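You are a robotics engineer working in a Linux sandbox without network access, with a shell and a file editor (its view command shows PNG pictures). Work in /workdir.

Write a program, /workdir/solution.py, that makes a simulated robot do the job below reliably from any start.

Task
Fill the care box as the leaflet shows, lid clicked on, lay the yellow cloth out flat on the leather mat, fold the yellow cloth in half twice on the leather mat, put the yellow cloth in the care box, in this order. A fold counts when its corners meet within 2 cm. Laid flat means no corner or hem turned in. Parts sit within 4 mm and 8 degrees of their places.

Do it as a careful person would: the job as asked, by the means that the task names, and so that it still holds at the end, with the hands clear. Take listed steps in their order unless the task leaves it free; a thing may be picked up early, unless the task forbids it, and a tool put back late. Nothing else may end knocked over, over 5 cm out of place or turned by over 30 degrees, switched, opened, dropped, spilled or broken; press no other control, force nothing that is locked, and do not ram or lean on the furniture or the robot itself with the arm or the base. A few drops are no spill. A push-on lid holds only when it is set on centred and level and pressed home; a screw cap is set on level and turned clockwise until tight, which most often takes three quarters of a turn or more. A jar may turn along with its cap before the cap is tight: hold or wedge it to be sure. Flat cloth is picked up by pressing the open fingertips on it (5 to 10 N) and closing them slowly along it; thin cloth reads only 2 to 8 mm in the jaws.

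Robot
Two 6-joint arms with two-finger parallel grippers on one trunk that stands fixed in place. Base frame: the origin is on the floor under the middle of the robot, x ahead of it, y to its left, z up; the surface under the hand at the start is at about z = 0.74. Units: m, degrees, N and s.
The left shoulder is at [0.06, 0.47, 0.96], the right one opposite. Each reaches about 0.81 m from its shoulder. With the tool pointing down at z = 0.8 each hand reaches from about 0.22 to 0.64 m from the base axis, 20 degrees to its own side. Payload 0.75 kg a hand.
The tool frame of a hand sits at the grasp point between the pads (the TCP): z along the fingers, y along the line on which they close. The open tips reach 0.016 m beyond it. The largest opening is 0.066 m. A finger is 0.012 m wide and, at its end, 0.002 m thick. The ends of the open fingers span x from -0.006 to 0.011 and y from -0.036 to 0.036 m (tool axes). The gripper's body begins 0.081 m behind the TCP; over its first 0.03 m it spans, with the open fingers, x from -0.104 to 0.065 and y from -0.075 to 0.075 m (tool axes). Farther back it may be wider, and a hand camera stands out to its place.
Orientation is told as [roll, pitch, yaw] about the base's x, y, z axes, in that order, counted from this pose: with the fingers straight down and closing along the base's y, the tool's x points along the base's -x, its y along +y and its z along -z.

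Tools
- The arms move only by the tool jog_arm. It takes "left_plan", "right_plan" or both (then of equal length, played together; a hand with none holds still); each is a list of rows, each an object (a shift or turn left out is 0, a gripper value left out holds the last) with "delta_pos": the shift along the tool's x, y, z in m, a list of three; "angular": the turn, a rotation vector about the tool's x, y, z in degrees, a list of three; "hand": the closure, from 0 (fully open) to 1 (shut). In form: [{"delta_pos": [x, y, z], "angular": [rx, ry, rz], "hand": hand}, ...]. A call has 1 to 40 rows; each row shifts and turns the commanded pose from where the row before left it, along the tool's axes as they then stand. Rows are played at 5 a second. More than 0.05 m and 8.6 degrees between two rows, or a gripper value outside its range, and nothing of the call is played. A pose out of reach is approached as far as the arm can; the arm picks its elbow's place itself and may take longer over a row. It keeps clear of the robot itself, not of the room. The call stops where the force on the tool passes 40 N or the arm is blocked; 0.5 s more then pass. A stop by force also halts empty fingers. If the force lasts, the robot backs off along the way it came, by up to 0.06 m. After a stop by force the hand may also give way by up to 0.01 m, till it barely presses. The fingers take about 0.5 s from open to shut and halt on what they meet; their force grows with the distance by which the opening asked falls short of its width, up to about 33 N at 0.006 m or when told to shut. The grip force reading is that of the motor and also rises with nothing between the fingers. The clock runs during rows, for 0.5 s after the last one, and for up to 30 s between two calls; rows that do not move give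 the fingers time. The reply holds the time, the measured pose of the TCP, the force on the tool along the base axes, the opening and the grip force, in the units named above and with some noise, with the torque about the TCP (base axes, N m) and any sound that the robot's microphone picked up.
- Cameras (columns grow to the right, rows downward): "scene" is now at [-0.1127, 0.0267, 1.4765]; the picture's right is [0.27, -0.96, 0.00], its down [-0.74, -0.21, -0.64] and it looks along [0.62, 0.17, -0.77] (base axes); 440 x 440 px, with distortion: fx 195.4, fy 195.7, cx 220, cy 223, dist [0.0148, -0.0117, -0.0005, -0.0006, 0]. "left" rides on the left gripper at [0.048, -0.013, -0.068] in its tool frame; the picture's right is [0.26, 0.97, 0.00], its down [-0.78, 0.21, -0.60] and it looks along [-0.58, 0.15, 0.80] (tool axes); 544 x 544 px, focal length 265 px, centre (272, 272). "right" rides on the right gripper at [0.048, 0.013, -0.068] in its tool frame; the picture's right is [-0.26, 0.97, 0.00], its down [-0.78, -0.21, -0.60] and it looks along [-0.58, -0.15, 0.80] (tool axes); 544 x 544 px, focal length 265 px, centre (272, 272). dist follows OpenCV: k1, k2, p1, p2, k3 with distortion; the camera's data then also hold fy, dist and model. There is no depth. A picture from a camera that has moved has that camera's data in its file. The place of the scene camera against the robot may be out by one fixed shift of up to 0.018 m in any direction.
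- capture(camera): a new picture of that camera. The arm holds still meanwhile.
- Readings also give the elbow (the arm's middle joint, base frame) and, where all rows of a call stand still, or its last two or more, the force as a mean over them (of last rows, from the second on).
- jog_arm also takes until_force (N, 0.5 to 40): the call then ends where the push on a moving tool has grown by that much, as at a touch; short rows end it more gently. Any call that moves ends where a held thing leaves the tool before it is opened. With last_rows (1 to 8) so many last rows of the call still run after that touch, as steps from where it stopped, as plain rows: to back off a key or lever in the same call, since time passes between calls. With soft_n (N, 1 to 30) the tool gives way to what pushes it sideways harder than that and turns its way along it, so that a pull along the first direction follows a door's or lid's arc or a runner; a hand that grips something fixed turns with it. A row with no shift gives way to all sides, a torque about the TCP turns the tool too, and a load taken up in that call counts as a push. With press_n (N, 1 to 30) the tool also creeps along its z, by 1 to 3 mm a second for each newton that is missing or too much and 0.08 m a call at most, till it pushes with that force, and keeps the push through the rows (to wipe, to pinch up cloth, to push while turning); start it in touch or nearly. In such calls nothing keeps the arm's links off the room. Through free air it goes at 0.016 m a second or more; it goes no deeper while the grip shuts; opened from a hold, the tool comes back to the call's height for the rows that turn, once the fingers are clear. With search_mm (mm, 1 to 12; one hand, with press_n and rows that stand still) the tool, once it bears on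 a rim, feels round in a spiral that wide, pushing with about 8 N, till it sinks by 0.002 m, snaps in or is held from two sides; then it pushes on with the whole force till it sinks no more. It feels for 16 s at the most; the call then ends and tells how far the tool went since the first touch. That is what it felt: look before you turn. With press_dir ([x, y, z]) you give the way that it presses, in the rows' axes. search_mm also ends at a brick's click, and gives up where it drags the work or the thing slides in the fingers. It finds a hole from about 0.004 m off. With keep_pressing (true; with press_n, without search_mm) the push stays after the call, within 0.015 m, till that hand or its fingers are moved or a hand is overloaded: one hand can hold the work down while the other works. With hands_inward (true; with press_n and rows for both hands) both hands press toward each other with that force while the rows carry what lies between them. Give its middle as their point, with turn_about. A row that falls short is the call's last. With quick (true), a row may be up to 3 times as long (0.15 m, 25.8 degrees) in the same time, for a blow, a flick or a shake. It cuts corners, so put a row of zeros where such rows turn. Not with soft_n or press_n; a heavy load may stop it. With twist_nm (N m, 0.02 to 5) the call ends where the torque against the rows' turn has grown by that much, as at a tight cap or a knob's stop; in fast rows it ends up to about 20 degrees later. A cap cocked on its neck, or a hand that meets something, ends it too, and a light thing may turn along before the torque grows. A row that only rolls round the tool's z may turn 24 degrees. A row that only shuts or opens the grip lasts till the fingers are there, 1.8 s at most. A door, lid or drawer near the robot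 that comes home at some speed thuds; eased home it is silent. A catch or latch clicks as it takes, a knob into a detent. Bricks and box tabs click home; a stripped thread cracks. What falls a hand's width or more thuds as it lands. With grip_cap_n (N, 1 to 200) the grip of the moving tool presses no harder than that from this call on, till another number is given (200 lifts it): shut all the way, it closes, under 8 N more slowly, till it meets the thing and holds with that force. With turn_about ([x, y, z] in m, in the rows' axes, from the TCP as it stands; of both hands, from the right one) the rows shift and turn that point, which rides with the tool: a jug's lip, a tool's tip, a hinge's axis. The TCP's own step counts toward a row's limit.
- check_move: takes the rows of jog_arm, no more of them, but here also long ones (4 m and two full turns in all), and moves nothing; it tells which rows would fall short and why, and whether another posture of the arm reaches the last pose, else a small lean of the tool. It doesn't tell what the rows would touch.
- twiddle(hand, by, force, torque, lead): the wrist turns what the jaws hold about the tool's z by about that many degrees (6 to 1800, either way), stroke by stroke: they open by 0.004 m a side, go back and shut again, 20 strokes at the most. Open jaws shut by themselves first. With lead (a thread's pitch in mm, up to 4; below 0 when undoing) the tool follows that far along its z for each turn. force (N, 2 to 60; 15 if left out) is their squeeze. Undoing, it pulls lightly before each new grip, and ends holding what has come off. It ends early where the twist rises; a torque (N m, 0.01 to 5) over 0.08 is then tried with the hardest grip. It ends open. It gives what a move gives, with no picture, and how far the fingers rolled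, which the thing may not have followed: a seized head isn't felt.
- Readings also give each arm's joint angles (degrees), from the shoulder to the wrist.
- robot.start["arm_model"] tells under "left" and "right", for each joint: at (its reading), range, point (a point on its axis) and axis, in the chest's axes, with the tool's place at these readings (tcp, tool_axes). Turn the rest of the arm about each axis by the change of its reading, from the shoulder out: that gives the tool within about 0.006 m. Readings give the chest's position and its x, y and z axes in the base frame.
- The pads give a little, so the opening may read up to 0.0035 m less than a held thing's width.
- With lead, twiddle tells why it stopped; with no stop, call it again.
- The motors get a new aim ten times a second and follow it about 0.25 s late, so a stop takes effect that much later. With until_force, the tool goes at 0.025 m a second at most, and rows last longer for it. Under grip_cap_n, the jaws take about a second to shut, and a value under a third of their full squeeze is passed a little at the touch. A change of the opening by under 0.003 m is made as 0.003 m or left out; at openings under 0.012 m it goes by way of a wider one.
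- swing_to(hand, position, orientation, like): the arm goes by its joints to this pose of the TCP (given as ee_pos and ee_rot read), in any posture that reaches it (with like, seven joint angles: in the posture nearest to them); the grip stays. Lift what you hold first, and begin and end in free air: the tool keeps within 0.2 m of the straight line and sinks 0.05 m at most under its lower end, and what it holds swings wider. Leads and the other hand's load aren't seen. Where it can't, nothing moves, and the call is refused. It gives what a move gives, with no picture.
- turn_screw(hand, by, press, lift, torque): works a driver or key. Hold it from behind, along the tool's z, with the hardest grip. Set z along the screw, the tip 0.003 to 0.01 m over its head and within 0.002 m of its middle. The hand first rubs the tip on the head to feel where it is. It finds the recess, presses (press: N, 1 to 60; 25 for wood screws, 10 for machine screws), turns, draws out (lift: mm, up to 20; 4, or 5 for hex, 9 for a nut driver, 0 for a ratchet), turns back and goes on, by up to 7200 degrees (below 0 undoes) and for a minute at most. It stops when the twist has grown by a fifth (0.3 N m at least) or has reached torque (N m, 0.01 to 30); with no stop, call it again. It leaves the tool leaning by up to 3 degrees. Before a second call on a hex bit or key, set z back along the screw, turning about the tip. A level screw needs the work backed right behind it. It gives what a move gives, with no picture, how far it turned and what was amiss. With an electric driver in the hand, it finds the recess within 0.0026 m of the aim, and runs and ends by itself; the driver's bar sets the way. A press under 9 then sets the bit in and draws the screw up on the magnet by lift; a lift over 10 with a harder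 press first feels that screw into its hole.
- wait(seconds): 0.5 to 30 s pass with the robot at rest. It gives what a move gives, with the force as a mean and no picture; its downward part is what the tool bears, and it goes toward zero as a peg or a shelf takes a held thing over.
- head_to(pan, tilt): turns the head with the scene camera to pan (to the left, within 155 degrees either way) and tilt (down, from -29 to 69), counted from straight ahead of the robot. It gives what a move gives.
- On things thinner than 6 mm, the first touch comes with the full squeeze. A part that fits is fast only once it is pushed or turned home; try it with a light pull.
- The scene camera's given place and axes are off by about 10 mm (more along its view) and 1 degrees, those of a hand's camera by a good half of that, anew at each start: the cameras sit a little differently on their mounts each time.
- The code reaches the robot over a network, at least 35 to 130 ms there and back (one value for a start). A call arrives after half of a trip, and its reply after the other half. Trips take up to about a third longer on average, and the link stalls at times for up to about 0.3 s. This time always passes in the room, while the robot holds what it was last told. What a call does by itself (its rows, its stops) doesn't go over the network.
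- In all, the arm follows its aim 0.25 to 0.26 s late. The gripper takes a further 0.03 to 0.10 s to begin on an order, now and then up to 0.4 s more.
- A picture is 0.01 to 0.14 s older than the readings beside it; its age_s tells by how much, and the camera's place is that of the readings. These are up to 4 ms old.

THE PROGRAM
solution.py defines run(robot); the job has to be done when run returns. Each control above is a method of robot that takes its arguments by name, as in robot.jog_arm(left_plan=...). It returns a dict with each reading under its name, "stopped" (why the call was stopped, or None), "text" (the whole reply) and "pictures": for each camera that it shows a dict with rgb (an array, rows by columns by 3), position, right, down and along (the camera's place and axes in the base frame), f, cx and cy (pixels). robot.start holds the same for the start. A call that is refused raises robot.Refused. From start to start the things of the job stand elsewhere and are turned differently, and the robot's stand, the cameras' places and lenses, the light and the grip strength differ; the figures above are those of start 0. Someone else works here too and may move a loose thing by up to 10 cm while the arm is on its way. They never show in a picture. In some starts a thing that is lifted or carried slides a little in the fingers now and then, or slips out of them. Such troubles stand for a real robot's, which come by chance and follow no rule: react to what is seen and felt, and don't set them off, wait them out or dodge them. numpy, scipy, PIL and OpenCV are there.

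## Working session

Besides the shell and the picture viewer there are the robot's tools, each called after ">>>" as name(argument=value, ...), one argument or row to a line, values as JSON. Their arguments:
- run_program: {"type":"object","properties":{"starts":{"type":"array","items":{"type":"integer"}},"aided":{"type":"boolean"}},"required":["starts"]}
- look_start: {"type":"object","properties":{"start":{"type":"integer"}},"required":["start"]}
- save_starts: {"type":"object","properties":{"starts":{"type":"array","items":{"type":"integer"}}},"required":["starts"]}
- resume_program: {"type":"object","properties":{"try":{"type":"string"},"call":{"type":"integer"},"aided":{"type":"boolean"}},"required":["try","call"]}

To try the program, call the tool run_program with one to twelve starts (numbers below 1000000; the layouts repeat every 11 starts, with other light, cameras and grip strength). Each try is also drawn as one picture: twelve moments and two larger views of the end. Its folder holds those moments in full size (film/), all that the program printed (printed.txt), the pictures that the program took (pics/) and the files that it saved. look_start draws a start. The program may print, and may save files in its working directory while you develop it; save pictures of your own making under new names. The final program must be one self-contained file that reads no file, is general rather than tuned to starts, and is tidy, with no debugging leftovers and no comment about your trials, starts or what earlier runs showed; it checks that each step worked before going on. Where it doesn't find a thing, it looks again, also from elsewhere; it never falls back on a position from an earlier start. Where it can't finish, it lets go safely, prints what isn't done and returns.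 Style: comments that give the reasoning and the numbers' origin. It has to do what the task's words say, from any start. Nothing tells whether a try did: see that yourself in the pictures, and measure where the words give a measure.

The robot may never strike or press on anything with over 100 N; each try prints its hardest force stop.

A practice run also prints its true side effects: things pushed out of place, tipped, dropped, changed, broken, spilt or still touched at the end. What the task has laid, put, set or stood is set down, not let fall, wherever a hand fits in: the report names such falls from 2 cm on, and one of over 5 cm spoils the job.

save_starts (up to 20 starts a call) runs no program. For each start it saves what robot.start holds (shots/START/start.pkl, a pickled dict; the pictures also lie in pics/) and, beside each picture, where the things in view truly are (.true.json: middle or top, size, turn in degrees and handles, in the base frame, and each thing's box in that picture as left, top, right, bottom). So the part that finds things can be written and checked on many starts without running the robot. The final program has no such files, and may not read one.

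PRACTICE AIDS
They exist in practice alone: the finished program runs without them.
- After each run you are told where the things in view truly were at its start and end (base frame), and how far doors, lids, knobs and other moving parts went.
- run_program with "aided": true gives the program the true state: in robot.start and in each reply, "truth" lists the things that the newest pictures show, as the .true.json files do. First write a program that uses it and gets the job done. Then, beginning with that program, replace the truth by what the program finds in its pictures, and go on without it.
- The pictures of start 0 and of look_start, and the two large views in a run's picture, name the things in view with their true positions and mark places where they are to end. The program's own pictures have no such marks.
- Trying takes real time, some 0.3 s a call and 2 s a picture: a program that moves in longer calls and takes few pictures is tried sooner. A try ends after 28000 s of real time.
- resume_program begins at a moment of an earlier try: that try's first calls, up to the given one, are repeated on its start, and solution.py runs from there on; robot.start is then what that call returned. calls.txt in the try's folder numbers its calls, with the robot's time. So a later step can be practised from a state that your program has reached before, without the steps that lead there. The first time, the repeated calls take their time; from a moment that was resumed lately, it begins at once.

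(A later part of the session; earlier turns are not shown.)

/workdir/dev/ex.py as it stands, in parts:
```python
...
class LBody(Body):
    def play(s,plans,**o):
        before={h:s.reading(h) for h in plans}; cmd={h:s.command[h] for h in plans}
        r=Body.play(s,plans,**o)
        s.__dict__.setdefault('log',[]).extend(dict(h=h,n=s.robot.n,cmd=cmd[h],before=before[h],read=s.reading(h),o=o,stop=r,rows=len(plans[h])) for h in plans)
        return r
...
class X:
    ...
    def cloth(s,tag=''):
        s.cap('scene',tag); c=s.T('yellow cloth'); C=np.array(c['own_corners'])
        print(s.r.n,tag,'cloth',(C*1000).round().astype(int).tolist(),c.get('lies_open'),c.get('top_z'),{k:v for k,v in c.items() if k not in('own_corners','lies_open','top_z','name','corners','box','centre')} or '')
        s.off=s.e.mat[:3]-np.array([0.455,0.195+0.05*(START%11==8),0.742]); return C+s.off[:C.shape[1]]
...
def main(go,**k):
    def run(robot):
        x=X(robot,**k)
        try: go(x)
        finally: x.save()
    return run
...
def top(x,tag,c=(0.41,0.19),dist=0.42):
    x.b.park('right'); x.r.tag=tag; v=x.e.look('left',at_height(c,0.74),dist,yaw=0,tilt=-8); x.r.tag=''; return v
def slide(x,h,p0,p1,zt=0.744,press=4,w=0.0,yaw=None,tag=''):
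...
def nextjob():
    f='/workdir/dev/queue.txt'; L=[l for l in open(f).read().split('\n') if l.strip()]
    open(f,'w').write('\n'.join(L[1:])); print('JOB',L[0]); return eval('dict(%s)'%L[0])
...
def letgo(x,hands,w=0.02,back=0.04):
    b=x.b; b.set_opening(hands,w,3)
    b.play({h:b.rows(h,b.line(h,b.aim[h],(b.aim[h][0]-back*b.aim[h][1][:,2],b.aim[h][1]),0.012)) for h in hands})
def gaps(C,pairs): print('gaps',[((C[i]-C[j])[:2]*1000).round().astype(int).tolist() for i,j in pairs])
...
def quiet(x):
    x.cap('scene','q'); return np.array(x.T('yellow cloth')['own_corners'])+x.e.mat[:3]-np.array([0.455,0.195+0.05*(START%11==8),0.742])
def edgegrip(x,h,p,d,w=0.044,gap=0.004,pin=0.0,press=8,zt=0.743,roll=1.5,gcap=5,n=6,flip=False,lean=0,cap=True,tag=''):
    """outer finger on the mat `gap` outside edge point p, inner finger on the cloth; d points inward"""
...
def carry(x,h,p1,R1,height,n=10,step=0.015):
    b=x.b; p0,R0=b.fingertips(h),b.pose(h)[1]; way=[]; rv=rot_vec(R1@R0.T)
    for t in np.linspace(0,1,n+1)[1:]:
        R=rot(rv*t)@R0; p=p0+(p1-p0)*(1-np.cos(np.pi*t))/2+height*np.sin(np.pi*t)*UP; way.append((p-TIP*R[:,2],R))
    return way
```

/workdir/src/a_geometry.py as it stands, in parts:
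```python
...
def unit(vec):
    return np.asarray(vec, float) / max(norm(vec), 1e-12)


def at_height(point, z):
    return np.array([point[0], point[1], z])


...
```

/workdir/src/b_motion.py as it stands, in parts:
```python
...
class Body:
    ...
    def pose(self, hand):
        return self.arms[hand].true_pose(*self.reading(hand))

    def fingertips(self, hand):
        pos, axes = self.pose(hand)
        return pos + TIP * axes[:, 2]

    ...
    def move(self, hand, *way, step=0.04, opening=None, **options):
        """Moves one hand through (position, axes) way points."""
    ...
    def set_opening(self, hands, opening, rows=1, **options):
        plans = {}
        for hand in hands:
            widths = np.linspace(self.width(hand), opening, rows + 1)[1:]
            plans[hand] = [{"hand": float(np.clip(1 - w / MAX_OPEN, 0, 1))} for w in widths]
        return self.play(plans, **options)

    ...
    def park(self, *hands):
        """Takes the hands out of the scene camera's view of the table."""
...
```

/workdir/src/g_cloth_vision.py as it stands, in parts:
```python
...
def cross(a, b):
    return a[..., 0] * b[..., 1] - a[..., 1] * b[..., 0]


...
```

```bash
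cd /workdir; cat dev/lib.py dev/ex.py dev/pm.py dev/pv.py dev/t_z.py dev/t_l.py; cat dev/queue.txt
```

```text
import sys,pickle,time,glob
for f in sorted(glob.glob('/workdir/src/[a-y]_*.py')): exec(compile(open(f).read(),f,'exec'))
np.set_printoptions(precision=3,suppress=True,linewidth=200)
sys.path.insert(0,'/workdir/dev')
from mont import mont
def load(run): return pickle.load(open(glob.glob(f'/workdir/runs/{run}/data.pkl')[0],'rb'))
def T(truth,name): return [o for o in truth if o['name']==name][0]
def rd(st,h): return np.array(st[h+'_ee_pos']),Rotation.from_euler('xyz',st[h+'_ee_rot'],degrees=True).as_matrix()@FINGERS_DOWN
def setup(d):
    st=d['start']; arms={h:Arm(h,st) for h in HANDS}
    cams={h:Camera(st['pictures'][h],arms[h],rd(st,h)) for h in HANDS}; cams['scene']=Camera(st['pictures']['scene'])
    return arms,cams
def draw(view,pts=(),scale=2,cols=((0,255,0),(0,0,255),(255,0,0),(255,255,0))):
    im=cv2.resize(np.clip(view.rgb[...,::-1],0,255).astype(np.uint8),None,fx=scale,fy=scale,interpolation=cv2.INTER_CUBIC)
    for P,c in zip(pts,cols):
        for p in np.reshape(P,(-1,2)):
            if np.all(abs(p)<2000): cv2.circle(im,tuple(np.round(((p+0.5)*scale-0.5)*16).astype(int)),int(12*scale**0.5),c,-1,cv2.LINE_AA,4)
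    return im
def views(run):
    d=load(run); arms,cams=setup(d); c=d['cal']
    for h in HANDS: arms[h].offsets=c['off'][h]
    for n,(a,b,m) in c['cams'].items(): cams[n].error=a; cams[n].grey=b; cams[n].mount=m
    return d,(lambda i:View(d['pics'][i],cams[d['pics'][i]['cam']]))
"""dev harness: Body+Eyes with logging, and state kept for resume_program"""
import sys; sys.path.insert(0,'/workdir/dev')
from lib import *
import lib,os,re
START=int(re.search(r'start(\d+)',os.getcwd()).group(1)) if 'start' in os.getcwd() else -1
class Rec:
    def __init__(s,robot): s.r=robot; s.start=robot.start; s.Refused=robot.Refused; s.pics=[]; s.state=robot.start; s.truth=None; s.tag=''; s.n=0; s.last={}
    def capture(s,camera):
        r=s.r.capture(camera=camera); s.n+=1; pic=r['pictures'][camera]; pic['cam']=camera; pic['tag']=s.tag; pic['n']=s.n
        pic['state']={k:v for k,v in s.state.items() if k not in('pictures','truth','text')}
        pic['truth']=s.truth=r.get('truth'); s.pics.append(pic); return r
    def __getattr__(s,k):
        f=getattr(s.r,k)
        def g(**a):
            s.n+=1; s.state=f(**a)
            if s.state.get('stopped') and 'until_force' not in a: print('STOP',s.n,s.state['stopped'])
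            return s.state
        return g
def calstate(e): return dict(off={h:e.body.arms[h].offsets for h in HANDS},cams={n:(c.error,c.grey,getattr(c,'mount',None)) for n,c in e.cameras.items()},mat=e.mat,box=e.box)
def restore(c,arms,cams):
    for h in HANDS: arms[h].offsets=c['off'][h]
    for n,(a,b,m) in c['cams'].items(): cams[n].error=a; cams[n].grey=b; cams[n].mount=m
class LBody(Body):
    def play(s,plans,**o):
        before={h:s.reading(h) for h in plans}; cmd={h:s.command[h] for h in plans}
        r=Body.play(s,plans,**o)
        s.__dict__.setdefault('log',[]).extend(dict(h=h,n=s.robot.n,cmd=cmd[h],before=before[h],read=s.reading(h),o=o,stop=r,rows=len(plans[h])) for h in plans)
        return r
    def settle(s,*hands,**k):
        n=s.robot.n; m0=[s.aim[h][0]-s.pose(h)[0] for h in hands]; Body.settle(s,*hands,**k)
        s.__dict__.setdefault('slog',[]).extend((h,s.robot.n-n,m,s.aim[h][0]-s.pose(h)[0],k) for h,m in zip(hands,m0))
class X:
    def __init__(s,robot,survey=False):
        s0=pickle.load(open('/workdir/shots/0/start.pkl','rb'))
        if len(robot.start.get('pictures',{}))<3:
            st=dict(robot.start)
            if 'left_ee_pos' not in st: st=dict(robot.wait(seconds=0.5))
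            st['arm_model']=s0['arm_model']; st['pictures']=s0['pictures']; robot.start=st
        s.r=Rec(robot); s.b=LBody(s.r); s.e=Eyes(s.b); f=f'/workdir/dev/cal/{START}.pkl'
        if os.path.exists(f) and not survey:
            c=pickle.load(open(f,'rb')); restore(c,s.b.arms,s.e.cameras); s.e.mat=c['mat']; s.e.box=c['box']
            for h in HANDS: s.b.resync(h)
            s.b.park() if robot.start['time']==0 else 0
            if robot.start['time']==0: s.b.state=s.r.head_to(pan=12,tilt=53)
        else:
            s.e.survey(); pickle.dump(calstate(s.e),open(f,'wb')); print('survey',s.e.mat,s.e.box,s.b.state['time'],s.r.n)
    def cap(s,cam,tag=''):
        s.r.tag=tag; v=View(s.r.capture(camera=cam)['pictures'][cam],s.e.cameras[cam]); s.r.tag=''; return v
    def T(s,name): return T(s.r.truth,name)
    def cloth(s,tag=''):
        s.cap('scene',tag); c=s.T('yellow cloth'); C=np.array(c['own_corners'])
        print(s.r.n,tag,'cloth',(C*1000).round().astype(int).tolist(),c.get('lies_open'),c.get('top_z'),{k:v for k,v in c.items() if k not in('own_corners','lies_open','top_z','name','corners','box','centre')} or '')
        s.off=s.e.mat[:3]-np.array([0.455,0.195+0.05*(START%11==8),0.742]); return C+s.off[:C.shape[1]]
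    def st(s,h,tag=''):
        S=s.b.state; print(s.r.n,tag,h,'t',S['time'],'tip',s.b.fingertips(h),'F',S[h+'_wrist_force'],'w',S[h+'_width'],S[h+'_finger_force'],{k:v for k,v in S.items() if not k.startswith(('left','right','chest','head','t','pic','stopped'))} or '')
    def save(s): pickle.dump({'pics':s.r.pics,'start':s.r.start,'cal':calstate(s.e),'log':s.b.__dict__.get('log'),'slog':s.b.__dict__.get('slog')},open('data.pkl','wb'))
    def P(s,h,tip,yaw,least=0,R=None,level=False):
        tip=np.array(tip,float); R=s.b.arms[h].leaning(tip,yaw,level,least) if R is None else R; return tip-TIP*R[:,2],R
def main(go,**k):
    def run(robot):
        x=X(robot,**k)
        try: go(x)
        finally: x.save()
    return run
def pinch(x,h,p,yaw,w=0.036,zt=0.741,press=6,n=6,cap=False,R=None,least=0,roll=0,sweep=0,soft=None,tag='',gcap=200,wend=0.0):
    b=x.b; A=b.arms[h]; A.REACH=0.575; pos,R=x.P(h,at_height(p,zt),yaw,R=R,level=True,least=least); del A.REACH
    R=R@rot([np.radians(roll-sweep),0,0]); cx=0.004-0.0045*np.clip(R[2,0]/0.15,-1,1); pos=at_height(p,zt)-TIP*R[:,2]-cx*R[:,0]
    b.travel(h,pos+0.03*UP,R,opening=w); b.move(h,(pos+0.012*UP,R),step=0.02); b.settle(h,within=0.001,tries=3)
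    b.move(h,(pos+0.001*UP,R),step=0.01)
    o=dict(press_n=press,press_dir=(R.T@-UP).tolist())
    if soft: o['soft_n']=soft
    b.play({h:[{}]*5},**o)
    a=b.pose(h)[1]; t0=b.fingertips(h)+cx*a[:,0]; F=b.state[h+'_wrist_force'][2]
    if cap==True: x.cap(h,'pressed')
    o.pop('soft_n',0); w0=b.width(h)
    rows=[{'hand':float(1-(wend+(w0-wend)*(1-k/n))/MAX_OPEN)} for k in range(1,n+1)]; o['grip_cap_n']=gcap
    if sweep:
        for r in rows[:n*2//3]: r['angular']=[2*sweep/(n*2//3),0,0]
        o['turn_about']=[0,0,TIP]
    if b.play({h:rows},**o): b.play({h:[rows[-1],{}]},**o)
    a2=b.pose(h)[1]
    print(x.r.n,tag,h[0],'tilt %.0f roll %.1f>%.1f'%(attitude_parts(R)[1],-np.degrees(a[2,1]),-np.degrees(a2[2,1])),(1000*(t0-at_height(p,zt))).round().astype(int),'F',F,'W',b.width(h),b.state[h+'_finger_force'])
    if cap: x.cap(h,tag or 'closed')
    return 0.0007<b.width(h)<0.015
def tipdir(x,view,c,z=0.742,r=0.03):
    """dev: direction in which the corner at c points, from the cloth mask"""
    a=np.arange(0,360,3.); P=at_height(c,z)+r*np.stack([heading(t) for t in a]); m=sample(view.mask('cloth'),view.project(P))
    v=(m[:,None]*np.stack([heading(t) for t in a])).sum(0); return bearing(-v),m.mean()*360
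def pickyaw(x,h,p,d):
    out=x.b.arms[h].outward(p); return min((d+180,d),key=lambda y:abs(wrap(y-out))-(40 if y==d+180 else 0))
def release(x,hands,w=0.03,up=0.05):
    b=x.b; b.set_opening(hands,w,3)
    b.play({h:b.rows(h,b.line(h,b.aim[h],(b.aim[h][0]+up*UP,b.aim[h][1]),0.015)) for h in hands})

def getcorner(x,h,c,dist=0.22):
    v=x.e.look(h,at_height(c,0.742),dist); cs=seen_corners(v,Area.around(c,0.12,0.0007),0.742)
    k=min(cs,key=lambda k:norm((k.tip-at_height(c,0.742))[:2])); print('corner',k.tip,[round(bearing(a)) for a in k.hems],np.round(k.lengths,3)); return k
def hempinch(x,h,k,i,w=0.05,along=None,inn=0.012,**o):
    p=k.tip+(along or w/2+0.009)*k.hems[i]+inn*k.hems[1-i]; yaw=bearing(k.hems[i])+90; out=x.b.arms[h].outward(p)
    yaw=out+wrap(yaw-out,180); return pinch(x,h,p,yaw,w=w,**o)
def two(x,xx,z,yc,d,yl=0,yr=0): return {'left':x.P('left',[xx,yc+d/2,z],yl),'right':x.P('right',[xx,yc-d/2,z],yr)}

def mk(C,i):
    """corner object from true corners"""
    t=at_height(C[i],0.743); return Corner(t,[unit(at_height(C[(i+d)%4]-C[i],0)) for d in(1,-1)],[.3,.3])
def top(x,tag,c=(0.41,0.19),dist=0.42):
    x.b.park('right'); x.r.tag=tag; v=x.e.look('left',at_height(c,0.74),dist,yaw=0,tilt=-8); x.r.tag=''; return v
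def slide(x,h,p0,p1,zt=0.744,press=4,w=0.0,yaw=None,tag=''):
    b=x.b; A=b.arms[h]; A.REACH=0.57; p0=at_height(p0,zt); p1=at_height(p1,zt)
    yaw=A.outward(p0) if yaw is None else yaw
    far=max((p0,p1),key=lambda p:norm((p-A.shoulder)[:2])); R=A.leaning(far,yaw,w>0); del A.REACH
    cx=0.004-0.0045*np.clip(R[2,0]/0.15,-1,1); pos=p0-TIP*R[:,2]-cx*R[:,0]
    b.travel(h,pos+0.03*UP,R,opening=w); b.move(h,(pos+0.008*UP,R),step=0.02); b.settle(h,within=0.002,tries=2); b.move(h,(pos+0.001*UP,R),step=0.01)
    o=dict(press_n=press,press_dir=(R.T@-UP).tolist()); n=int(np.ceil(norm(p1-p0)/0.006))
    b.play({h:[{}]*3+[{'delta_pos':(R.T@(p1-p0)/n).tolist()}]*n},**o)
    t=b.fingertips(h)+cx*R[:,0]; print(x.r.n,tag,'slide miss',(1000*(t-p1)).round(),b.state[h+'_wrist_force'])
    b.shift(h,0.03*UP,step=0.015)
def nextjob():
    f='/workdir/dev/queue.txt'; L=[l for l in open(f).read().split('\n') if l.strip()]
    open(f,'w').write('\n'.join(L[1:])); print('JOB',L[0]); return eval('dict(%s)'%L[0])
def laydown(x,hands,v,theta,L=0.135,end=0.012,drag=0.0,log=True,top=0.165,back=0,th0=0):
    """hands hold a crest; lift, then lay down moving along v"""
    b=x.b; p0={h:(b.fingertips(h),b.pose(h)[1]) for h in hands}; ax=np.cross(UP,v)
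    def at(d,z,th=0):
        g={}
        for h in hands:
            R=rot(np.radians(th)*ax)@p0[h][1]; g[h]=(p0[h][0]+(d-back*(z!=top or d!=0))*v+z*UP-TIP*R[:,2],R)
        return g
    def go(*way,step):
        if len(hands)==2: b.move_both(*way,step=step)
        else: b.move(hands[0],*[w[hands[0]] for w in way],step=step)
    go(at(0,top),step=0.015)
    if log: x.cloth('up')
    go(at(1e-6,top-0.005,th0),*[at(0.01+(L+drag-0.01)*t,L+(end-L)*t,th0+(theta-th0)*t) for t in np.linspace(0,1,6)],step=0.012)
    print('lag',[((b.aim[h][0]-b.pose(h)[0])*1000).round().tolist() for h in hands],[b.width(h) for h in hands])
    if log: x.cloth('down')
def letgo(x,hands,w=0.02,back=0.04):
    b=x.b; b.set_opening(hands,w,3)
    b.play({h:b.rows(h,b.line(h,b.aim[h],(b.aim[h][0]-back*b.aim[h][1][:,2],b.aim[h][1]),0.012)) for h in hands})
def gaps(C,pairs): print('gaps',[((C[i]-C[j])[:2]*1000).round().astype(int).tolist() for i,j in pairs])
def scoop(x,h,p,d,lean=45,w=0.025,run=0.035,before=0.012,press=5,zt=0.742,flip=False,cap=True,close=True,step=0.004,spin=0,tag=''):
    """lower finger slides on the mat along d, starting `before` ahead of edge point p"""
    b=x.b; d=unit(at_height(d,0)); out=b.arms[h].outward(p); yaw=out+wrap(bearing(d)+90-out,180)+180*flip
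    R=attitude(yaw+spin,lean,bearing(d)); s=-np.sign(R[2,1])
    off=np.array([0.004,s*(w/2+0.002),TIP]); pos=at_height(p,zt)-before*d-R@off
    b.travel(h,pos+0.02*UP,R,opening=w); b.move(h,(pos+0.008*UP,R),step=0.02); b.settle(h,within=0.002,tries=2); b.move(h,(pos+0.001*UP,R),step=0.01)
    o=dict(press_n=press,press_dir=(R.T@-UP).tolist()); n=int(np.ceil(run/step))
    b.play({h:[{}]*3+[{'delta_pos':(R.T@d*run/n).tolist()}]*n},**o)
    a,A=b.pose(h); print('scoop',tag,((a+A@off-at_height(p,zt))*1000).round(),b.state[h+'_wrist_force'])
    if cap: x.cap(h,tag)
    if not close: return
    n=4; b.play({h:[{'hand':float(1-w*(1-k/n)/MAX_OPEN),'delta_pos':[0,s*w/2/n*0.9,0]} for k in range(1,n+1)]+[{}]}); print('W',b.width(h)); b.resync(h)

def quiet(x):
    x.cap('scene','q'); return np.array(x.T('yellow cloth')['own_corners'])+x.e.mat[:3]-np.array([0.455,0.195+0.05*(START%11==8),0.742])
def edgegrip(x,h,p,d,w=0.044,gap=0.004,pin=0.0,press=8,zt=0.743,roll=1.5,gcap=5,n=6,flip=False,lean=0,cap=True,tag=''):
    """outer finger on the mat `gap` outside edge point p, inner finger on the cloth; d points inward"""
    b=x.b; A=b.arms[h]; d=unit(at_height(d,0)); out=A.outward(p); yaw=out+wrap(bearing(d)+90-out,180)+180*flip
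    c=at_height(p,zt)+(w/2-gap)*d; A.REACH=0.575; R=A.leaning(c,yaw,True,lean); del A.REACH
    R=rot(np.radians(-roll)*np.cross(UP,d))@R; cx=0.004-0.0045*np.clip(R[2,0]/0.15,-1,1); pos=c-TIP*R[:,2]-cx*R[:,0]
    b.travel(h,pos+0.03*UP,R,opening=w); b.move(h,(pos+0.012*UP,R),step=0.02); b.settle(h,within=0.001,tries=3); b.move(h,(pos+0.001*UP,R),step=0.01)
    o=dict(press_n=press,press_dir=(R.T@-UP).tolist()); b.play({h:[{}]*5},**o); t0=b.fingertips(h)+cx*R[:,0]
    if cap: x.cap(h,'pressed')
    w0=b.width(h); rows=[{'hand':float(1-w0*(1-k/n)/MAX_OPEN),'delta_pos':(R.T@d*pin*w/2/n).tolist()} for k in range(1,n+1)]; o['grip_cap_n']=gcap
    if b.play({h:rows+[{}]},**o): b.play({h:[{'hand':1.0},{}]},**o)
    print(x.r.n,tag,h[0],'tilt %.0f'%attitude_parts(R)[1],(1000*(t0-c)).round(),'moved',(1000*(b.fingertips(h)+cx*R[:,0]-t0)@d).round(),'W',b.width(h),b.state[h+'_finger_force'])
    if cap: x.cap(h,'closed')
    return 0.0007<b.width(h)<0.015
def carry(x,h,p1,R1,height,n=10,step=0.015):
    b=x.b; p0,R0=b.fingertips(h),b.pose(h)[1]; way=[]; rv=rot_vec(R1@R0.T)
    for t in np.linspace(0,1,n+1)[1:]:
        R=rot(rv*t)@R0; p=p0+(p1-p0)*(1-np.cos(np.pi*t))/2+height*np.sin(np.pi*t)*UP; way.append((p-TIP*R[:,2],R))
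    return way
import sys,cv2,numpy as np; sys.path.insert(0,'/workdir/dev')
from pv import show
a=sys.argv; rows=[]
for r in a[1].split(','):
    show(r,eval(a[2]),int(a[3]),int(a[4]),a[5] if len(a)>5 else None); rows.append(cv2.imread('/workdir/dev/m.png'))
W=max(r.shape[1] for r in rows); cv2.imwrite('/workdir/dev/m.png',np.vstack([np.pad(r,((0,0),(0,W-r.shape[1]),(0,0))) for r in rows]))
import sys,pickle; sys.path.insert(0,'/workdir/dev')
from mont import *
import glob
def show(run,idx=None,cols=5,size=360,cam=None,out='/workdir/dev/m.png',crop=True):
    d=pickle.load(open(glob.glob(f'/workdir/runs/{run}*')[0]+'/data.pkl','rb')); P=list(enumerate(d['pics']))
    if idx is not None: P=[P[i] for i in idx if -len(P)<=i<len(P)]
    if cam: P=[(i,p) for i,p in P if p['cam'] in cam]
    ims=[]
    for i,p in P:
        im=p['rgb'][...,::-1]
        if p['cam']=='scene' and crop:
            from ortho import proj,camof
            u,v=proj(np.array([0.42,0.1,0.85]),*camof(p),p).astype(int); w=int(p['f']*0.55); im=im[max(v-w,0):v+w,max(u-w,0):u+w]
        ims.append(im)
    mont(ims,out,cols=cols,size=(size,size),labels=[f"{i} {p['cam'][0]} {p['tag']}" for i,p in P])
if __name__=='__main__':
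    a=sys.argv
    show(a[1],eval(a[2]) if len(a)>2 else None,int(a[3]) if len(a)>3 else 5,int(a[4]) if len(a)>4 else 320,a[5] if len(a)>5 else None)
from lib import *
ims=[]
for run in sys.argv[1].split(','):
    d,V=views(run+'_start0'); A=Area((0.27,-0.02),(0.55,0.36),0.0006)
    i=[i for i,p in enumerate(d['pics']) if p['tag']=='top' and p['cam']=='left'][int(sys.argv[2]) if len(sys.argv)>2 else 0]
    v=V(i); im=np.clip(v.flatten(v.rgb,A,0.746),0,255)[::-1,::-1,::-1]
    g=im.mean(2,keepdims=True); im=np.clip(im+2.0*(g-cv2.GaussianBlur(g,(0,0),12)[...,None]),0,255)
    ims.append(im.astype(np.uint8).copy())
mont(ims,'/workdir/dev/m.png',min(2,len(ims)),labels=sys.argv[1].split(','))
from lib import *
d=load(sys.argv[1]); arms,_=setup(d)
for l in d['log']:
    if l['h']==sys.argv[2] and l['n']>=int(sys.argv[3]):
        print(l['n'],l['rows'],'cmd',l['cmd'][0],np.round(attitude_parts(l['cmd'][1])),'read',l['read'][0],np.round(attitude_parts(l['read'][1])),arms[l['h']].inverse(*l['read']).round(),l['stop'])
```

```bash
cd /workdir/runs; for r in 028 031 039 040 041; do echo == $r; grep -E "JOB|gaps|fold" ${r}_start0/printed.txt | cut -c1-200; tail -1 ${r}_start0/calls.txt | cut -c1-100; done; ls 040_start0
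```

```text
== 028
JOB theta=45,end=0.016
32 fold cloth [[448, 316, 743], [419, 28, 743], [413, 21, 743], [439, 310, 743]] 0.49 0.773 
gaps [[9, 6], [6, 7]]
229 320.8 s jog_arm
== 031
JOB theta=45,end=0.016,least=24
33 fold cloth [[493, 317, 743], [469, 25, 743], [446, 11, 742], [490, 301, 743]] 0.49 0.769 
gaps [[3, 16], [23, 14]]
57 fold2 cloth [[435, 138, 744], [456, 101, 750], [411, 57, 743], [409, 210, 743]] 0.24 0.791 
gaps [[26, -72], [45, 44], [-21, 37]]
247 330.2 s capture
== 039
JOB inn=0.007,w=0.05
29 fold cloth [[498, 327, 743], [487, 32, 743], [463, 19, 743], [488, 309, 743]] 0.53 0.757 
gaps [[10, 18], [24, 13]]
219 301.0 s capture
== 040
JOB inn=0.007,w=0.044,g=5
30 fold cloth [[493, 322, 743], [479, 28, 744], [480, 24, 743], [485, 316, 743]] 0.5 0.757 
gaps [[8, 6], [-1, 4]]
220 300.0 s capture
== 041
JOB t='mid'
26 fold cloth [[493, 308, 743], [479, 330, 743], [481, 326, 744], [485, 302, 743]] 0.28 0.757 
gaps [[8, 6], [-2, 4], [14, -22]]
246 332.3 s capture
calls.txt
data.pkl
film
film.png
pics
printed.txt
solution.py
```

```bash
cd /workdir; cat > solution.py <<'E'
import sys; sys.path.insert(0,'/workdir/dev')
from ex import *
def go(x):
    J=nextjob(); b,e=x.b,x.e; C=quiet(x)
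    for top_,bot,h in ((1,2,'right'),(0,3,'left')):
        d=at_height(C[bot]-C[top_],0); p=at_height(C[top_],0)+[-0.045,0.04*(1 if top_==1 else -1),0]
        slide(x,h,p,p+d,zt=0.746,press=J['p'],w=J.get('w',0)); b.park(h); C=x.cloth('slid'); gaps(C,[(0,3),(1,2)])
run=main(go)
E
printf "p=2\np=5\n" > dev/queue.txt
```

```text
(no output)
```

>>> resume_program(
  try="039_start0",
  call=219,
  aided=true,
)

```text
start 0: the program ran to its end; ended at 328 s after 19 calls; force stops 0; side effects: none; picture: runs/043_start0/film.png
truly, at the start (base frame, m): care box middle [0.435, 0.39, 0.753], turned -28.0 degrees; polish tin middle [0.567, -0.036, 0.759], turned -91.0 degrees; polish brush middle [0.638, -0.175, 0.757], turned 77.0 degrees; polish tin lid middle [0.513, -0.116, 0.745], turned -83.0 degrees; yellow cloth middle [0.389, -0.132, 0.758], its own corners [[0.358, -0.022, 0.741], [0.364, -0.124, 0.741], [0.49, -0.228, 0.741], [0.319, -0.151, 0.741]], 24% lying open; leather mat top [0.455, 0.195, 0.742], turned -90.0 degrees; care box top [0.418, 0.357, 0.747], turned -28.0 degrees; long candle arm middle [0.31, -0.595, 0.769], turned -90.0 degrees; candlestick foot middle [0.49, -0.595, 0.819], turned -90.0 degrees; drip pan middle [0.41, -0.355, 0.745], turned -90.0 degrees; drip pan middle [0.315, -0.355, 0.745], turned -90.0 degrees
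truly, at the end (base frame, m): care box middle [0.452, 0.504, 0.751], turned -89.0 degrees; polish tin middle [0.567, -0.036, 0.759], turned -91.0 degrees; polish brush middle [0.638, -0.175, 0.757], turned 77.0 degrees; polish tin lid middle [0.513, -0.116, 0.745], turned -83.0 degrees; yellow cloth middle [0.405, 0.156, 0.744], its own corners [[0.497, 0.299, 0.743], [0.467, 0.013, 0.743], [0.441, 0.0, 0.741], [0.485, 0.283, 0.743]], 53% lying open; leather mat top [0.455, 0.195, 0.742], turned -90.0 degrees; care box top [0.415, 0.504, 0.745], turned -89.0 degrees; drip pan middle [0.315, -0.355, 0.745], turned -90.0 degrees; flat offcut middle [0.265, 0.752, 0.888], turned -173.0 degrees; drip pan middle [0.41, -0.355, 0.745], turned -90.0 degrees; long candle arm middle [0.31, -0.595, 0.769], turned -90.0 degrees; drip pan middle [0.315, -0.26, 0.745], turned -90.0 degrees; drip pan middle [0.41, -0.26, 0.745], turned -90.0 degrees; drip pan middle [0.5, -0.307, 0.745], turned -90.0 degrees; candlestick foot middle [0.49, -0.595, 0.819], turned -90.0 degrees; large forged hook middle [0.07, 0.73, 0.883], turned -172.0 degrees
JOB p=2
7  slide miss [ 9.  2. -3.] [4.3, 4.8, 6.0]
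10 slid cloth [[505, 308, 743], [466, 15, 743], [440, 2, 741], [493, 291, 743]] 0.54 0.757 
gaps [[12, 17], [26, 13]]
16  slide miss [ 6.  6. -2.] [3.2, 0.2, 10.0]
19 slid cloth [[497, 299, 743], [467, 13, 743], [441, 0, 741], [485, 283, 743]] 0.53 0.757 
gaps [[12, 16], [26, 13]]
```

```bash
cd /workdir/runs; for r in 026 027 028 030 031 032 036 037 038 039 040; do echo == $r; grep -E "JOB|tilt|gaps|pinched" ${r}_start0/printed.txt | cut -c1-150 | head -5; done; cat 040_start0/solution.py; grep cloth 025_start0/printed.txt | tail -1
```

```text
== 026
10  l tilt 0 roll -0.4>-0.3 [0 0 1] F 11.3 W 0.0085
20  r tilt 30 roll 0.4>0.5 [3 0 0] F 7.6 W 0.0018
22 pinched cloth [[576, 318, 743], [556, 23, 743], [317, 21, 743], [314, 315, 746]] 0.86 0.758 
== 027
9  l tilt 0 roll -0.0>-0.3 [0 0 1] F 11.2 W 0.0067 5.8
17  r tilt 30 roll 0.3>0.7 [4 3 0] F 7.4 W 0.0022 24.3
18 pinched cloth [[575, 315, 743], [536, 23, 743], [324, 19, 743], [318, 312, 746]] 0.81 0.764 
== 028
JOB theta=45,end=0.016
9  l tilt 0 roll -0.4>-0.3 [1 0 1] F 11.5 W 0.0018 33.5
17  r tilt 30 roll 0.3>0.5 [3 4 0] F 8.5 W 0.0022 32.8
18 pinched cloth [[575, 317, 743], [541, 25, 743], [314, 21, 743], [314, 316, 747]] 0.84 0.77 
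gaps [[9, 6], [6, 7]]
== 030
JOB theta=45,end=0.016,least=20
10  l tilt 0 roll 0.2>0.9 [ 1 -1  1] F 11.2 W 0.002 16.2
18  r tilt 21 roll 0.2>0.5 [2 3 0] F 8.7 W 0.002 33.7
19 pinched cloth [[575, 319, 743], [555, 24, 743], [318, 20, 743], [314, 314, 746]] 0.85 0.765 
gaps [[20, 14], [9, 16]]
== 031
JOB theta=45,end=0.016,least=24
9  l tilt 0 roll -0.4>-0.3 [1 0 1] F 11.5 W 0.0018 33.5
17  r tilt 24 roll 0.6>0.9 [5 3 0] F 8.2 W 0.002 29.2
18 pinched cloth [[574, 320, 743], [552, 27, 743], [317, 20, 743], [314, 314, 747]] 0.85 0.769 
gaps [[3, 16], [23, 14]]
== 032
JOB t=1
10  l tilt 0 roll -0.1>-0.1 [ 0  0 -1] F 10.6 W 0.002 28.0
12 pinched cloth [[432, 317, 745], [418, 28, 743], [412, 21, 743], [436, 310, 743]] 0.47 0.773 
== 036
JOB L=[dict(),dict(lean=30),dict(lean=30,gcap=6),dict(w=.06),dict(lean=20,w=.044),dict(lean=20,inn=.01)]
8 {} l tilt 0 roll -0.3>-1.1 [2 0 1] F 12.0 W 0.002 20.8
25 {lean:30} l tilt 30 roll -0.3>-0.8 [ 4 -3  1] F 10.9 W 0.002 25.2
42 {lean:30,gcap:6} l tilt 30 roll -0.2>-0.6 [ 4 -1  1] F 11.5 W 0.0032 3.3
59 {w:0.06} l tilt 0 roll 0.2>0.4 [0 0 1] F 8.6 W 0.002 9.7
== 037
JOB g=200
9  l tilt 0 roll -0.4>-0.3 [0 1 1] F 11.7 W 0.0018 33.5
18  r tilt 30 roll 0.2>0.4 [3 3 0] F 7.1 W 0.0022 33.0
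== 038
JOB g=5
9  l tilt 0 roll -0.4>-0.2 [0 1 1] F 11.7 W 0.002 27.7
18  r tilt 30 roll 0.2>0.5 [4 4 0] F 8.1 W 0.0022 19.8
== 039
JOB inn=0.007,w=0.05
9  l tilt 0 roll -0.1>-1.1 [0 0 1] F 10.8 W 0.0018 12.1
15  r tilt 24 roll 0.2>0.1 [2 2 0] F 7.6 W 0.0018 33.2
gaps [[10, 18], [24, 13]]
== 040
JOB inn=0.007,w=0.044,g=5
8  l tilt 0 roll -0.1>-0.3 [1 0 1] F 12.3 W 0.0035 2.7
16  r tilt 24 roll 0.3>0.6 [2 4 0] F 8.8 W 0.002 6.7
gaps [[8, 6], [-1, 4]]
import sys; sys.path.insert(0,'/workdir/dev')
from ex import *
def go(x):
    J=nextjob(); b,e=x.b,x.e; C=quiet(x)
    L,Rr=(C[0]+C[3])/2,(C[1]+C[2])/2; u=unit(at_height(L-Rr,0)); yaw=bearing(u); v=np.cross(UP,u); inn=J.get('inn',0.02); w=J.get('w',0.05); g=J.get('g',200)
    ok=[pinch(x,'left',L-inn*u,yaw-180,w=w,press=7,zt=0.743,gcap=g),pinch(x,'right',Rr+(inn-0.003)*u+0.003*v,yaw,w=w,press=7,zt=0.743,least=J.get('least',24),gcap=g)]
    D=quiet(x); print('intake',((D-C)@v*1000).round())
    if not all(ok): return
    laydown(x,HANDS,v,45,end=0.016,back=0.05,th0=20)
    letgo(x,HANDS); b.set_opening(HANDS,0.066); top(x,'top',c=(0.45,0.17)); b.park(); C=x.cloth('fold'); gaps(C,[(0,3),(1,2)])
run=main(go)
40 flat cloth [[588, 316, 743], [575, 25, 743], [282, 29, 743], [299, 318, 746]] 0.97 0.75 
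```

```bash
cd /workdir/runs; for r in 037 038 039 040; do echo == $r; grep -vE "tilt" ${r}_start0/printed.txt | cut -c1-150 | head -8; done; cd ..; python3 dev/pm.py 039,040 'range(0,6)' 6 260
```

```text
== 037
JOB g=200
1 start cloth [[588, 316, 743], [575, 25, 743], [282, 29, 743], [299, 318, 746]] 0.97 0.75 
10 l cloth [[573, 324, 743], [576, 29, 743], [281, 34, 743], [316, 324, 746]] 0.94 0.757 
20 r cloth [[575, 319, 743], [554, 24, 743], [313, 22, 743], [314, 316, 747]] 0.86 0.768 
23 r+ cloth [[575, 319, 743], [554, 24, 743], [314, 22, 743], [314, 316, 747]] 0.86 0.768 
26 up cloth [[557, 317, 743], [542, 25, 743], [323, 23, 743], [321, 312, 747]] 0.78 0.799 
33 end cloth [[516, 346, 743], [576, 61, 743], [305, 24, 743], [291, 308, 746]] 0.84 0.769 
== 038
JOB g=5
1 start cloth [[588, 316, 743], [575, 25, 743], [282, 29, 743], [299, 318, 746]] 0.97 0.75 
10 l cloth [[572, 324, 743], [576, 30, 743], [282, 34, 743], [317, 324, 746]] 0.93 0.757 
20 r cloth [[573, 323, 743], [559, 28, 743], [314, 22, 743], [314, 316, 746]] 0.86 0.764 
23 r+ cloth [[573, 323, 743], [559, 28, 743], [314, 22, 743], [314, 316, 747]] 0.86 0.764 
26 up cloth [[557, 321, 743], [550, 29, 743], [318, 25, 743], [321, 315, 747]] 0.78 0.799 
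33 end cloth [[518, 350, 743], [580, 66, 743], [311, 22, 743], [291, 306, 746]] 0.85 0.766 
== 039
JOB inn=0.007,w=0.05
STOP 8 stopped in row 5 (left hand): the held thing left the tool; the commanded pose is now the measured one
intake [  8.  20. -28. -20.]
18 up cloth [[437, 332, 770], [434, 38, 755], [430, 21, 775], [436, 312, 768]] 0.12 0.914 
lag [[-1.0, 1.0, 2.0], [-2.0, 4.0, 7.0]] [0.0018, 0.0018]
20 down cloth [[497, 328, 743], [486, 32, 743], [463, 18, 743], [487, 309, 743]] 0.53 0.768 
29 fold cloth [[498, 327, 743], [487, 32, 743], [463, 19, 743], [488, 309, 743]] 0.53 0.757 
gaps [[10, 18], [24, 13]]
== 040
JOB inn=0.007,w=0.044,g=5
intake [ 12.  16. -16. -17.]
19 up cloth [[440, 326, 767], [441, 34, 761], [436, 28, 759], [437, 317, 767]] 0.11 0.913 
lag [[0.0, 0.0, 3.0], [0.0, 4.0, 7.0]] [0.002, 0.002]
21 down cloth [[492, 322, 743], [478, 28, 744], [480, 24, 743], [484, 316, 743]] 0.49 0.767 
30 fold cloth [[493, 322, 743], [479, 28, 744], [480, 24, 743], [485, 316, 743]] 0.5 0.757 
gaps [[8, 6], [-1, 4]]
```

View /workdir/dev/m.png

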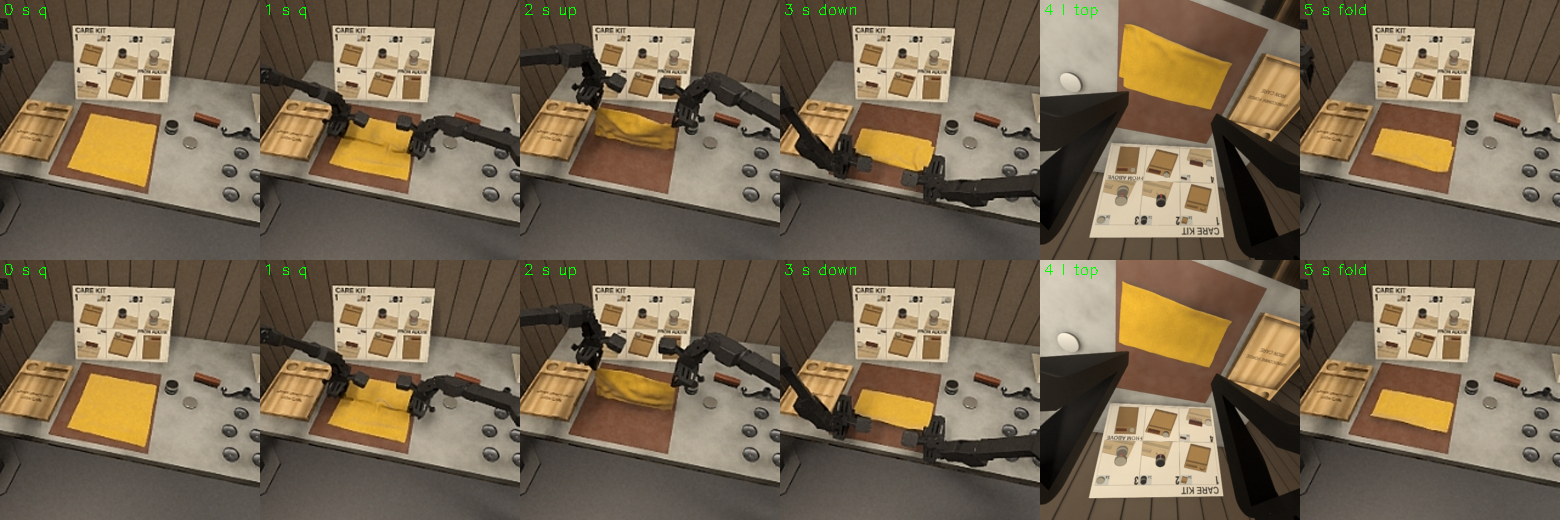

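```bash
cd /workdir/runs; ls -d --full-time -l 010_*/printed.txt 010_*/solution.py 011_*/printed.txt 011_*/solution.py| awk '{print $7,$9}' | sort | cut -c1-8,19- | tr '\n' ';'; echo; for r in 019 020 021 025; do echo "== $r"; sed -n '4,30p' ${r}_start0/solution.py; done; head -3 011_start0/calls.txt
```

```text
04:46:16 010_start5/solution.py;04:46:16 010_start5/printed.txt;04:46:17 010_start10/solution.py;04:46:17 010_start10/printed.txt;04:46:18 010_start7/solution.py;04:46:18 010_start8/solution.py;04:46:18 010_start7/printed.txt;04:46:18 010_start8/printed.txt;04:46:20 010_start0/solution.py;04:46:21 010_start0/printed.txt;04:46:21 010_start13/solution.py;04:46:21 010_start13/printed.txt;05:01:18 011_start0/solution.py;05:01:19 011_start8/solution.py;05:02:25 011_start0/printed.txt;05:02:28 011_start8/printed.txt;
== 019
    b,e=x.b,x.e; h='right'
    for k in(dict(),dict(sweep=2,n=9),dict(roll=-1)):
        C=x.cloth('start')
        ok=pinch(x,h,C[3][:2]+0.034*heading(-72)[:2]+0.012*heading(22)[:2],18,w=0.05,cap=True,press=7,**k)
        if ok: break
        release(x,[h])
    else: return
    b.move(h,x.P(h,[0.335,-0.17,0.77],18),x.P(h,[0.33,-0.07,0.77],0),x.P(h,[0.33,0.0,0.755],0),x.P(h,[0.325,0.02,0.745],0),step=0.02)
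    release(x,[h],0.05); x.r.tag='top'; v=e.look('right',[0.4,-0.08,0.74],0.3); b.park(); C=x.cloth('D moved')
    print(np.array([tipdir(x,v,c) for c in C]).round().tolist())
run=main(go)
== 020
    b,e=x.b,x.e
    C=x.cloth('start')
    kc=getcorner(x,'right',C[2]); b.park(); kd=getcorner(x,'left',C[3])
    near=lambda k,o:int(np.argmax([a@(o.tip-k.tip) for a in k.hems]))
    ok=hempinch(x,'left',kd,near(kd,kc),w=0.044,press=7,cap=True)
    ok2=hempinch(x,'right',kc,int(np.argmin([a[0] for a in kc.hems])),w=0.044,press=7,cap=True)
    x.cloth('C')
    if not(ok and ok2): return
    up={h:(b.aim[h][0]+0.05*UP,b.aim[h][1]) for h in HANDS}
    b.move_both(up,two(x,0.34,1.0,-0.05,0.18),two(x,0.38,1.12,0.05,0.18),step=0.025); x.cloth('hang')
    b.move_both(two(x,0.52,1.08,0.18,0.19),step=0.025); x.cloth('far'); print(b.width('left'),b.width('right'))
run=main(go)
== 021
    b,e=x.b,x.e
    b.move_both(two(x,0.56,1.0,0.18,0.19),step=0.02); x.cloth('touch')
    b.move_both(two(x,0.47,0.91,0.18,0.19),step=0.02); x.cloth('half')
    b.move_both(two(x,0.36,0.8,0.18,0.19),two(x,0.30,0.765,0.18,0.19),step=0.02); b.settle(*HANDS,within=0.003);x.cloth('low')
    b.move_both(two(x,0.285,0.75,0.18,0.19),step=0.01); b.settle(*HANDS,within=0.002); x.cap('left'); x.cap('right')
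    release(x,HANDS,0.05); x.r.tag='top'; e.look('left',[0.43,0.18,0.74],0.36); b.park(); x.cloth('laid')
run=main(go)
== 025
    b,e=x.b,x.e; C=x.cloth('start')
    G=np.array([[.575,.335,.743],[.575,.035,.743],[.275,.035,.743],[.275,.335,.743]]); c=G.mean(0)
    for i,h in((3,'left'),(0,'left'),(1,'left'),(2,'right')):
        k=mk(C,i); p0=k.tip+0.028*k.inward; p1=G[i]+0.024*unit(c-G[i])
        slide(x,h,p0,p1); b.park(h); C=x.cloth('slid')
    top(x,'top'); b.park(); C=x.cloth('flat')
run=main(go)
1 2.0 s jog_arm
2 2.8 s jog_arm
3 3.9 s head_to
```

```bash
cd /workdir; cat > solution.py <<'E'
import sys; sys.path.insert(0,'/workdir/dev')
from ex import *
def go(x):
    J=nextjob(); b,e=x.b,x.e; C=quiet(x); h='left'
    L,Rr=(C[0]+C[3])/2,(C[1]+C[2])/2; u=unit(at_height(L-Rr,0)); v=np.cross(UP,u)
    p=Rr+J.get('a',0.07)*v; d=u
    if not edgegrip(x,h,p,d,w=J.get('w',0.044),cap=False): return
    D=x.cloth('pinched'); R0=b.pose(h)[1]; L=(D[0]+D[3])/2
    d1=-u; R1=rot(np.radians(45)*np.cross(UP,-d1))@R0
    p1=at_height(L+J.get('a',0.07)*v+J['s']*d1,0.757); way=carry(x,h,p1,R1,J.get('H',0.08))
    b.move(h,*way,step=0.015); x.cloth('end'); print('tip',b.fingertips(h),p1)
    letgo(x,[h],0.03); b.set_opening([h],0.066); top(x,'top',c=(0.45,0.22),dist=0.3); b.park(); C=x.cloth('fold'); gaps(C,[(0,3),(1,2),(0,1)])
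run=main(go)
E
printf "s=0.028\n" > dev/queue.txt
```

```text
(no output)
```

>>> resume_program(
  try="040_start0",
  call=220,
  aided=true,
)

```text
start 0: the program ran to its end; ended at 329 s after 18 calls; force stops 0; side effects: none; picture: runs/044_start0/film.png
truly, at the start (base frame, m): care box middle [0.435, 0.39, 0.753], turned -28.0 degrees; polish tin middle [0.567, -0.036, 0.759], turned -91.0 degrees; polish brush middle [0.638, -0.175, 0.757], turned 77.0 degrees; polish tin lid middle [0.513, -0.116, 0.745], turned -83.0 degrees; yellow cloth middle [0.389, -0.132, 0.758], its own corners [[0.358, -0.022, 0.741], [0.364, -0.124, 0.741], [0.49, -0.228, 0.741], [0.319, -0.151, 0.741]], 24% lying open; leather mat top [0.455, 0.195, 0.742], turned -90.0 degrees; care box top [0.418, 0.357, 0.747], turned -28.0 degrees; long candle arm middle [0.31, -0.595, 0.769], turned -90.0 degrees; candlestick foot middle [0.49, -0.595, 0.819], turned -90.0 degrees; drip pan middle [0.41, -0.355, 0.745], turned -90.0 degrees; drip pan middle [0.315, -0.355, 0.745], turned -90.0 degrees
truly, at the end (base frame, m): care box middle [0.452, 0.504, 0.751], turned -89.0 degrees; polish tin middle [0.567, -0.036, 0.759], turned -91.0 degrees; polish brush middle [0.638, -0.175, 0.757], turned 77.0 degrees; polish tin lid middle [0.513, -0.116, 0.745], turned -83.0 degrees; yellow cloth middle [0.417, 0.243, 0.746], its own corners [[0.495, 0.31, 0.743], [0.478, 0.319, 0.749], [0.477, 0.313, 0.748], [0.487, 0.305, 0.743]], 26% lying open; leather mat top [0.455, 0.195, 0.742], turned -90.0 degrees; care box top [0.415, 0.504, 0.745], turned -89.0 degrees; drip pan middle [0.315, -0.355, 0.745], turned -90.0 degrees; flat offcut middle [0.265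, 0.752, 0.888], turned -173.0 degrees; drip pan middle [0.41, -0.355, 0.745], turned -90.0 degrees; long candle arm middle [0.31, -0.595, 0.769], turned -90.0 degrees; drip pan middle [0.315, -0.26, 0.745], turned -90.0 degrees; drip pan middle [0.41, -0.26, 0.745], turned -90.0 degrees; drip pan middle [0.5, -0.307, 0.745], turned -90.0 degrees; candlestick foot middle [0.49, -0.595, 0.819], turned -90.0 degrees; short candle arm middle [0.585, -0.32, 0.767], turned -90.0 degrees
JOB s=0.028
7  l tilt 2 [ 2. -1.  0.] moved -1.0 W 0.0103 4.8
8 pinched cloth [[496, 304, 743], [464, 16, 768], [456, 14, 766], [488, 299, 743]] 0.47 0.77 
10 end cloth [[495, 305, 743], [473, 274, 782], [465, 273, 780], [487, 300, 743]] 0.25 0.789 
tip [0.415 0.28  0.754] [0.419 0.278 0.757]
18 fold cloth [[495, 310, 743], [478, 319, 749], [477, 313, 748], [487, 305, 743]] 0.26 0.762 
gaps [[8, 5], [1, 6], [17, -9]]
```

```bash
cd /workdir; cat > solution.py <<'E'
import sys; sys.path.insert(0,'/workdir/dev')
from ex import *
def go(x):
    J=nextjob(); b,e=x.b,x.e; C=quiet(x); h='left'
    tray=np.array([0.415,0.504,0.745])+x.e.mat[:3]-[0.455,0.195,0.742]; K=C.mean(0); X_,Y_=np.eye(3)[:2]
    if J['t']=='edge':
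        p=np.array([K[0]-0.068,C[:,1].max(),0]); d=-Y_; goal=tray+0.072*Y_; 
    elif J['t']=='corner':
        d=unit(-X_-Y_); p=K+(min((C-K)@d)+0.004)*d; goal=tray+0.07*(X_+Y_)
    if not edgegrip(x,h,p,d,w=J.get('w',0.044),cap=False,zt=0.745,gcap=J.get('g',8)): return
    b.play({h:[{}]*3}); x.cloth('pinched'); R0=b.pose(h)[1]; t0=b.fingertips(h)
    R1=rot(np.radians(J.get('lean',30))*np.cross(UP,-d))@R0; H=J['H']; g=goal+0.022*d
    P=lambda p,R:(p-TIP*R[:,2],R)
    if H<0.12: way=[P(t0+H*UP-0.02*d,R0),P(at_height(g,0.745+H)+0.04*d,R1),P(at_height(g,0.762),R1)]
    else:
        L=H-0.03; way=[P(t0+H*UP+0.03*d,R0),P(at_height(g,0.745+H)+L*d,R0),P(at_height(g,0.745+L)+L*d*0.95,R0),P(at_height(g,0.762),R1)]
    for w in way: b.move(h,w,step=0.015); x.cloth('way')
    letgo(x,[h],0.03); b.set_opening([h],0.066); top(x,'top',c=tray,dist=0.3); b.park(); C=x.cloth('in'); gaps(C,[(0,3),(1,2),(0,1)])
run=main(go)
E
printf "t='edge',H=0.07\nt='corner',H=0.22\n" > dev/queue.txt
```

```text
(no output)
```

>>> resume_program(
  try="044_start0",
  call=238,
  aided=true,
)

```text
start 0: the program ran to its end; ended at 339 s after 8 calls; force stops 0; side effects: care cloth is still touched; picture: runs/045_start0/film.png
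truly, at the start (base frame, m): care box middle [0.435, 0.39, 0.753], turned -28.0 degrees; polish tin middle [0.567, -0.036, 0.759], turned -91.0 degrees; polish brush middle [0.638, -0.175, 0.757], turned 77.0 degrees; polish tin lid middle [0.513, -0.116, 0.745], turned -83.0 degrees; yellow cloth middle [0.389, -0.132, 0.758], its own corners [[0.358, -0.022, 0.741], [0.364, -0.124, 0.741], [0.49, -0.228, 0.741], [0.319, -0.151, 0.741]], 24% lying open; leather mat top [0.455, 0.195, 0.742], turned -90.0 degrees; care box top [0.418, 0.357, 0.747], turned -28.0 degrees; long candle arm middle [0.31, -0.595, 0.769], turned -90.0 degrees; candlestick foot middle [0.49, -0.595, 0.819], turned -90.0 degrees; drip pan middle [0.41, -0.355, 0.745], turned -90.0 degrees; drip pan middle [0.315, -0.355, 0.745], turned -90.0 degrees
truly, at the end (base frame, m): care box middle [0.452, 0.504, 0.751], turned -89.0 degrees; polish tin middle [0.567, -0.036, 0.759], turned -91.0 degrees; polish brush middle [0.638, -0.175, 0.757], turned 77.0 degrees; polish tin lid middle [0.513, -0.116, 0.745], turned -83.0 degrees; yellow cloth middle [0.422, 0.249, 0.746], its own corners [[0.499, 0.314, 0.743], [0.484, 0.323, 0.751], [0.487, 0.32, 0.752], [0.492, 0.308, 0.743]], 25% lying open; leather mat top [0.455, 0.195, 0.742], turned -90.0 degrees; care box top [0.415, 0.504, 0.745], turned -89.0 degrees; drip pan middle [0.315, -0.355, 0.745], turned -90.0 degrees; drip pan middle [0.41, -0.355, 0.745], turned -90.0 degrees; long candle arm middle [0.31, -0.595, 0.769], turned -90.0 degrees; drip pan middle [0.315, -0.26, 0.745], turned -90.0 degrees; care kit leaflet middle [0.791, 0.219, 0.873], turned -81.0 degrees; drip pan middle [0.41, -0.26, 0.745], turned -90.0 degrees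; drip pan middle [0.5, -0.307, 0.745], turned -90.0 degrees; candlestick foot middle [0.49, -0.595, 0.819], turned -90.0 degrees; short candle arm middle [0.585, -0.32, 0.767], turned -90.0 degrees
JOB t='edge',H=0.07
8  l tilt 2 [ 3. -2. -1.] moved 0.0 W 0.0177 4.4
```

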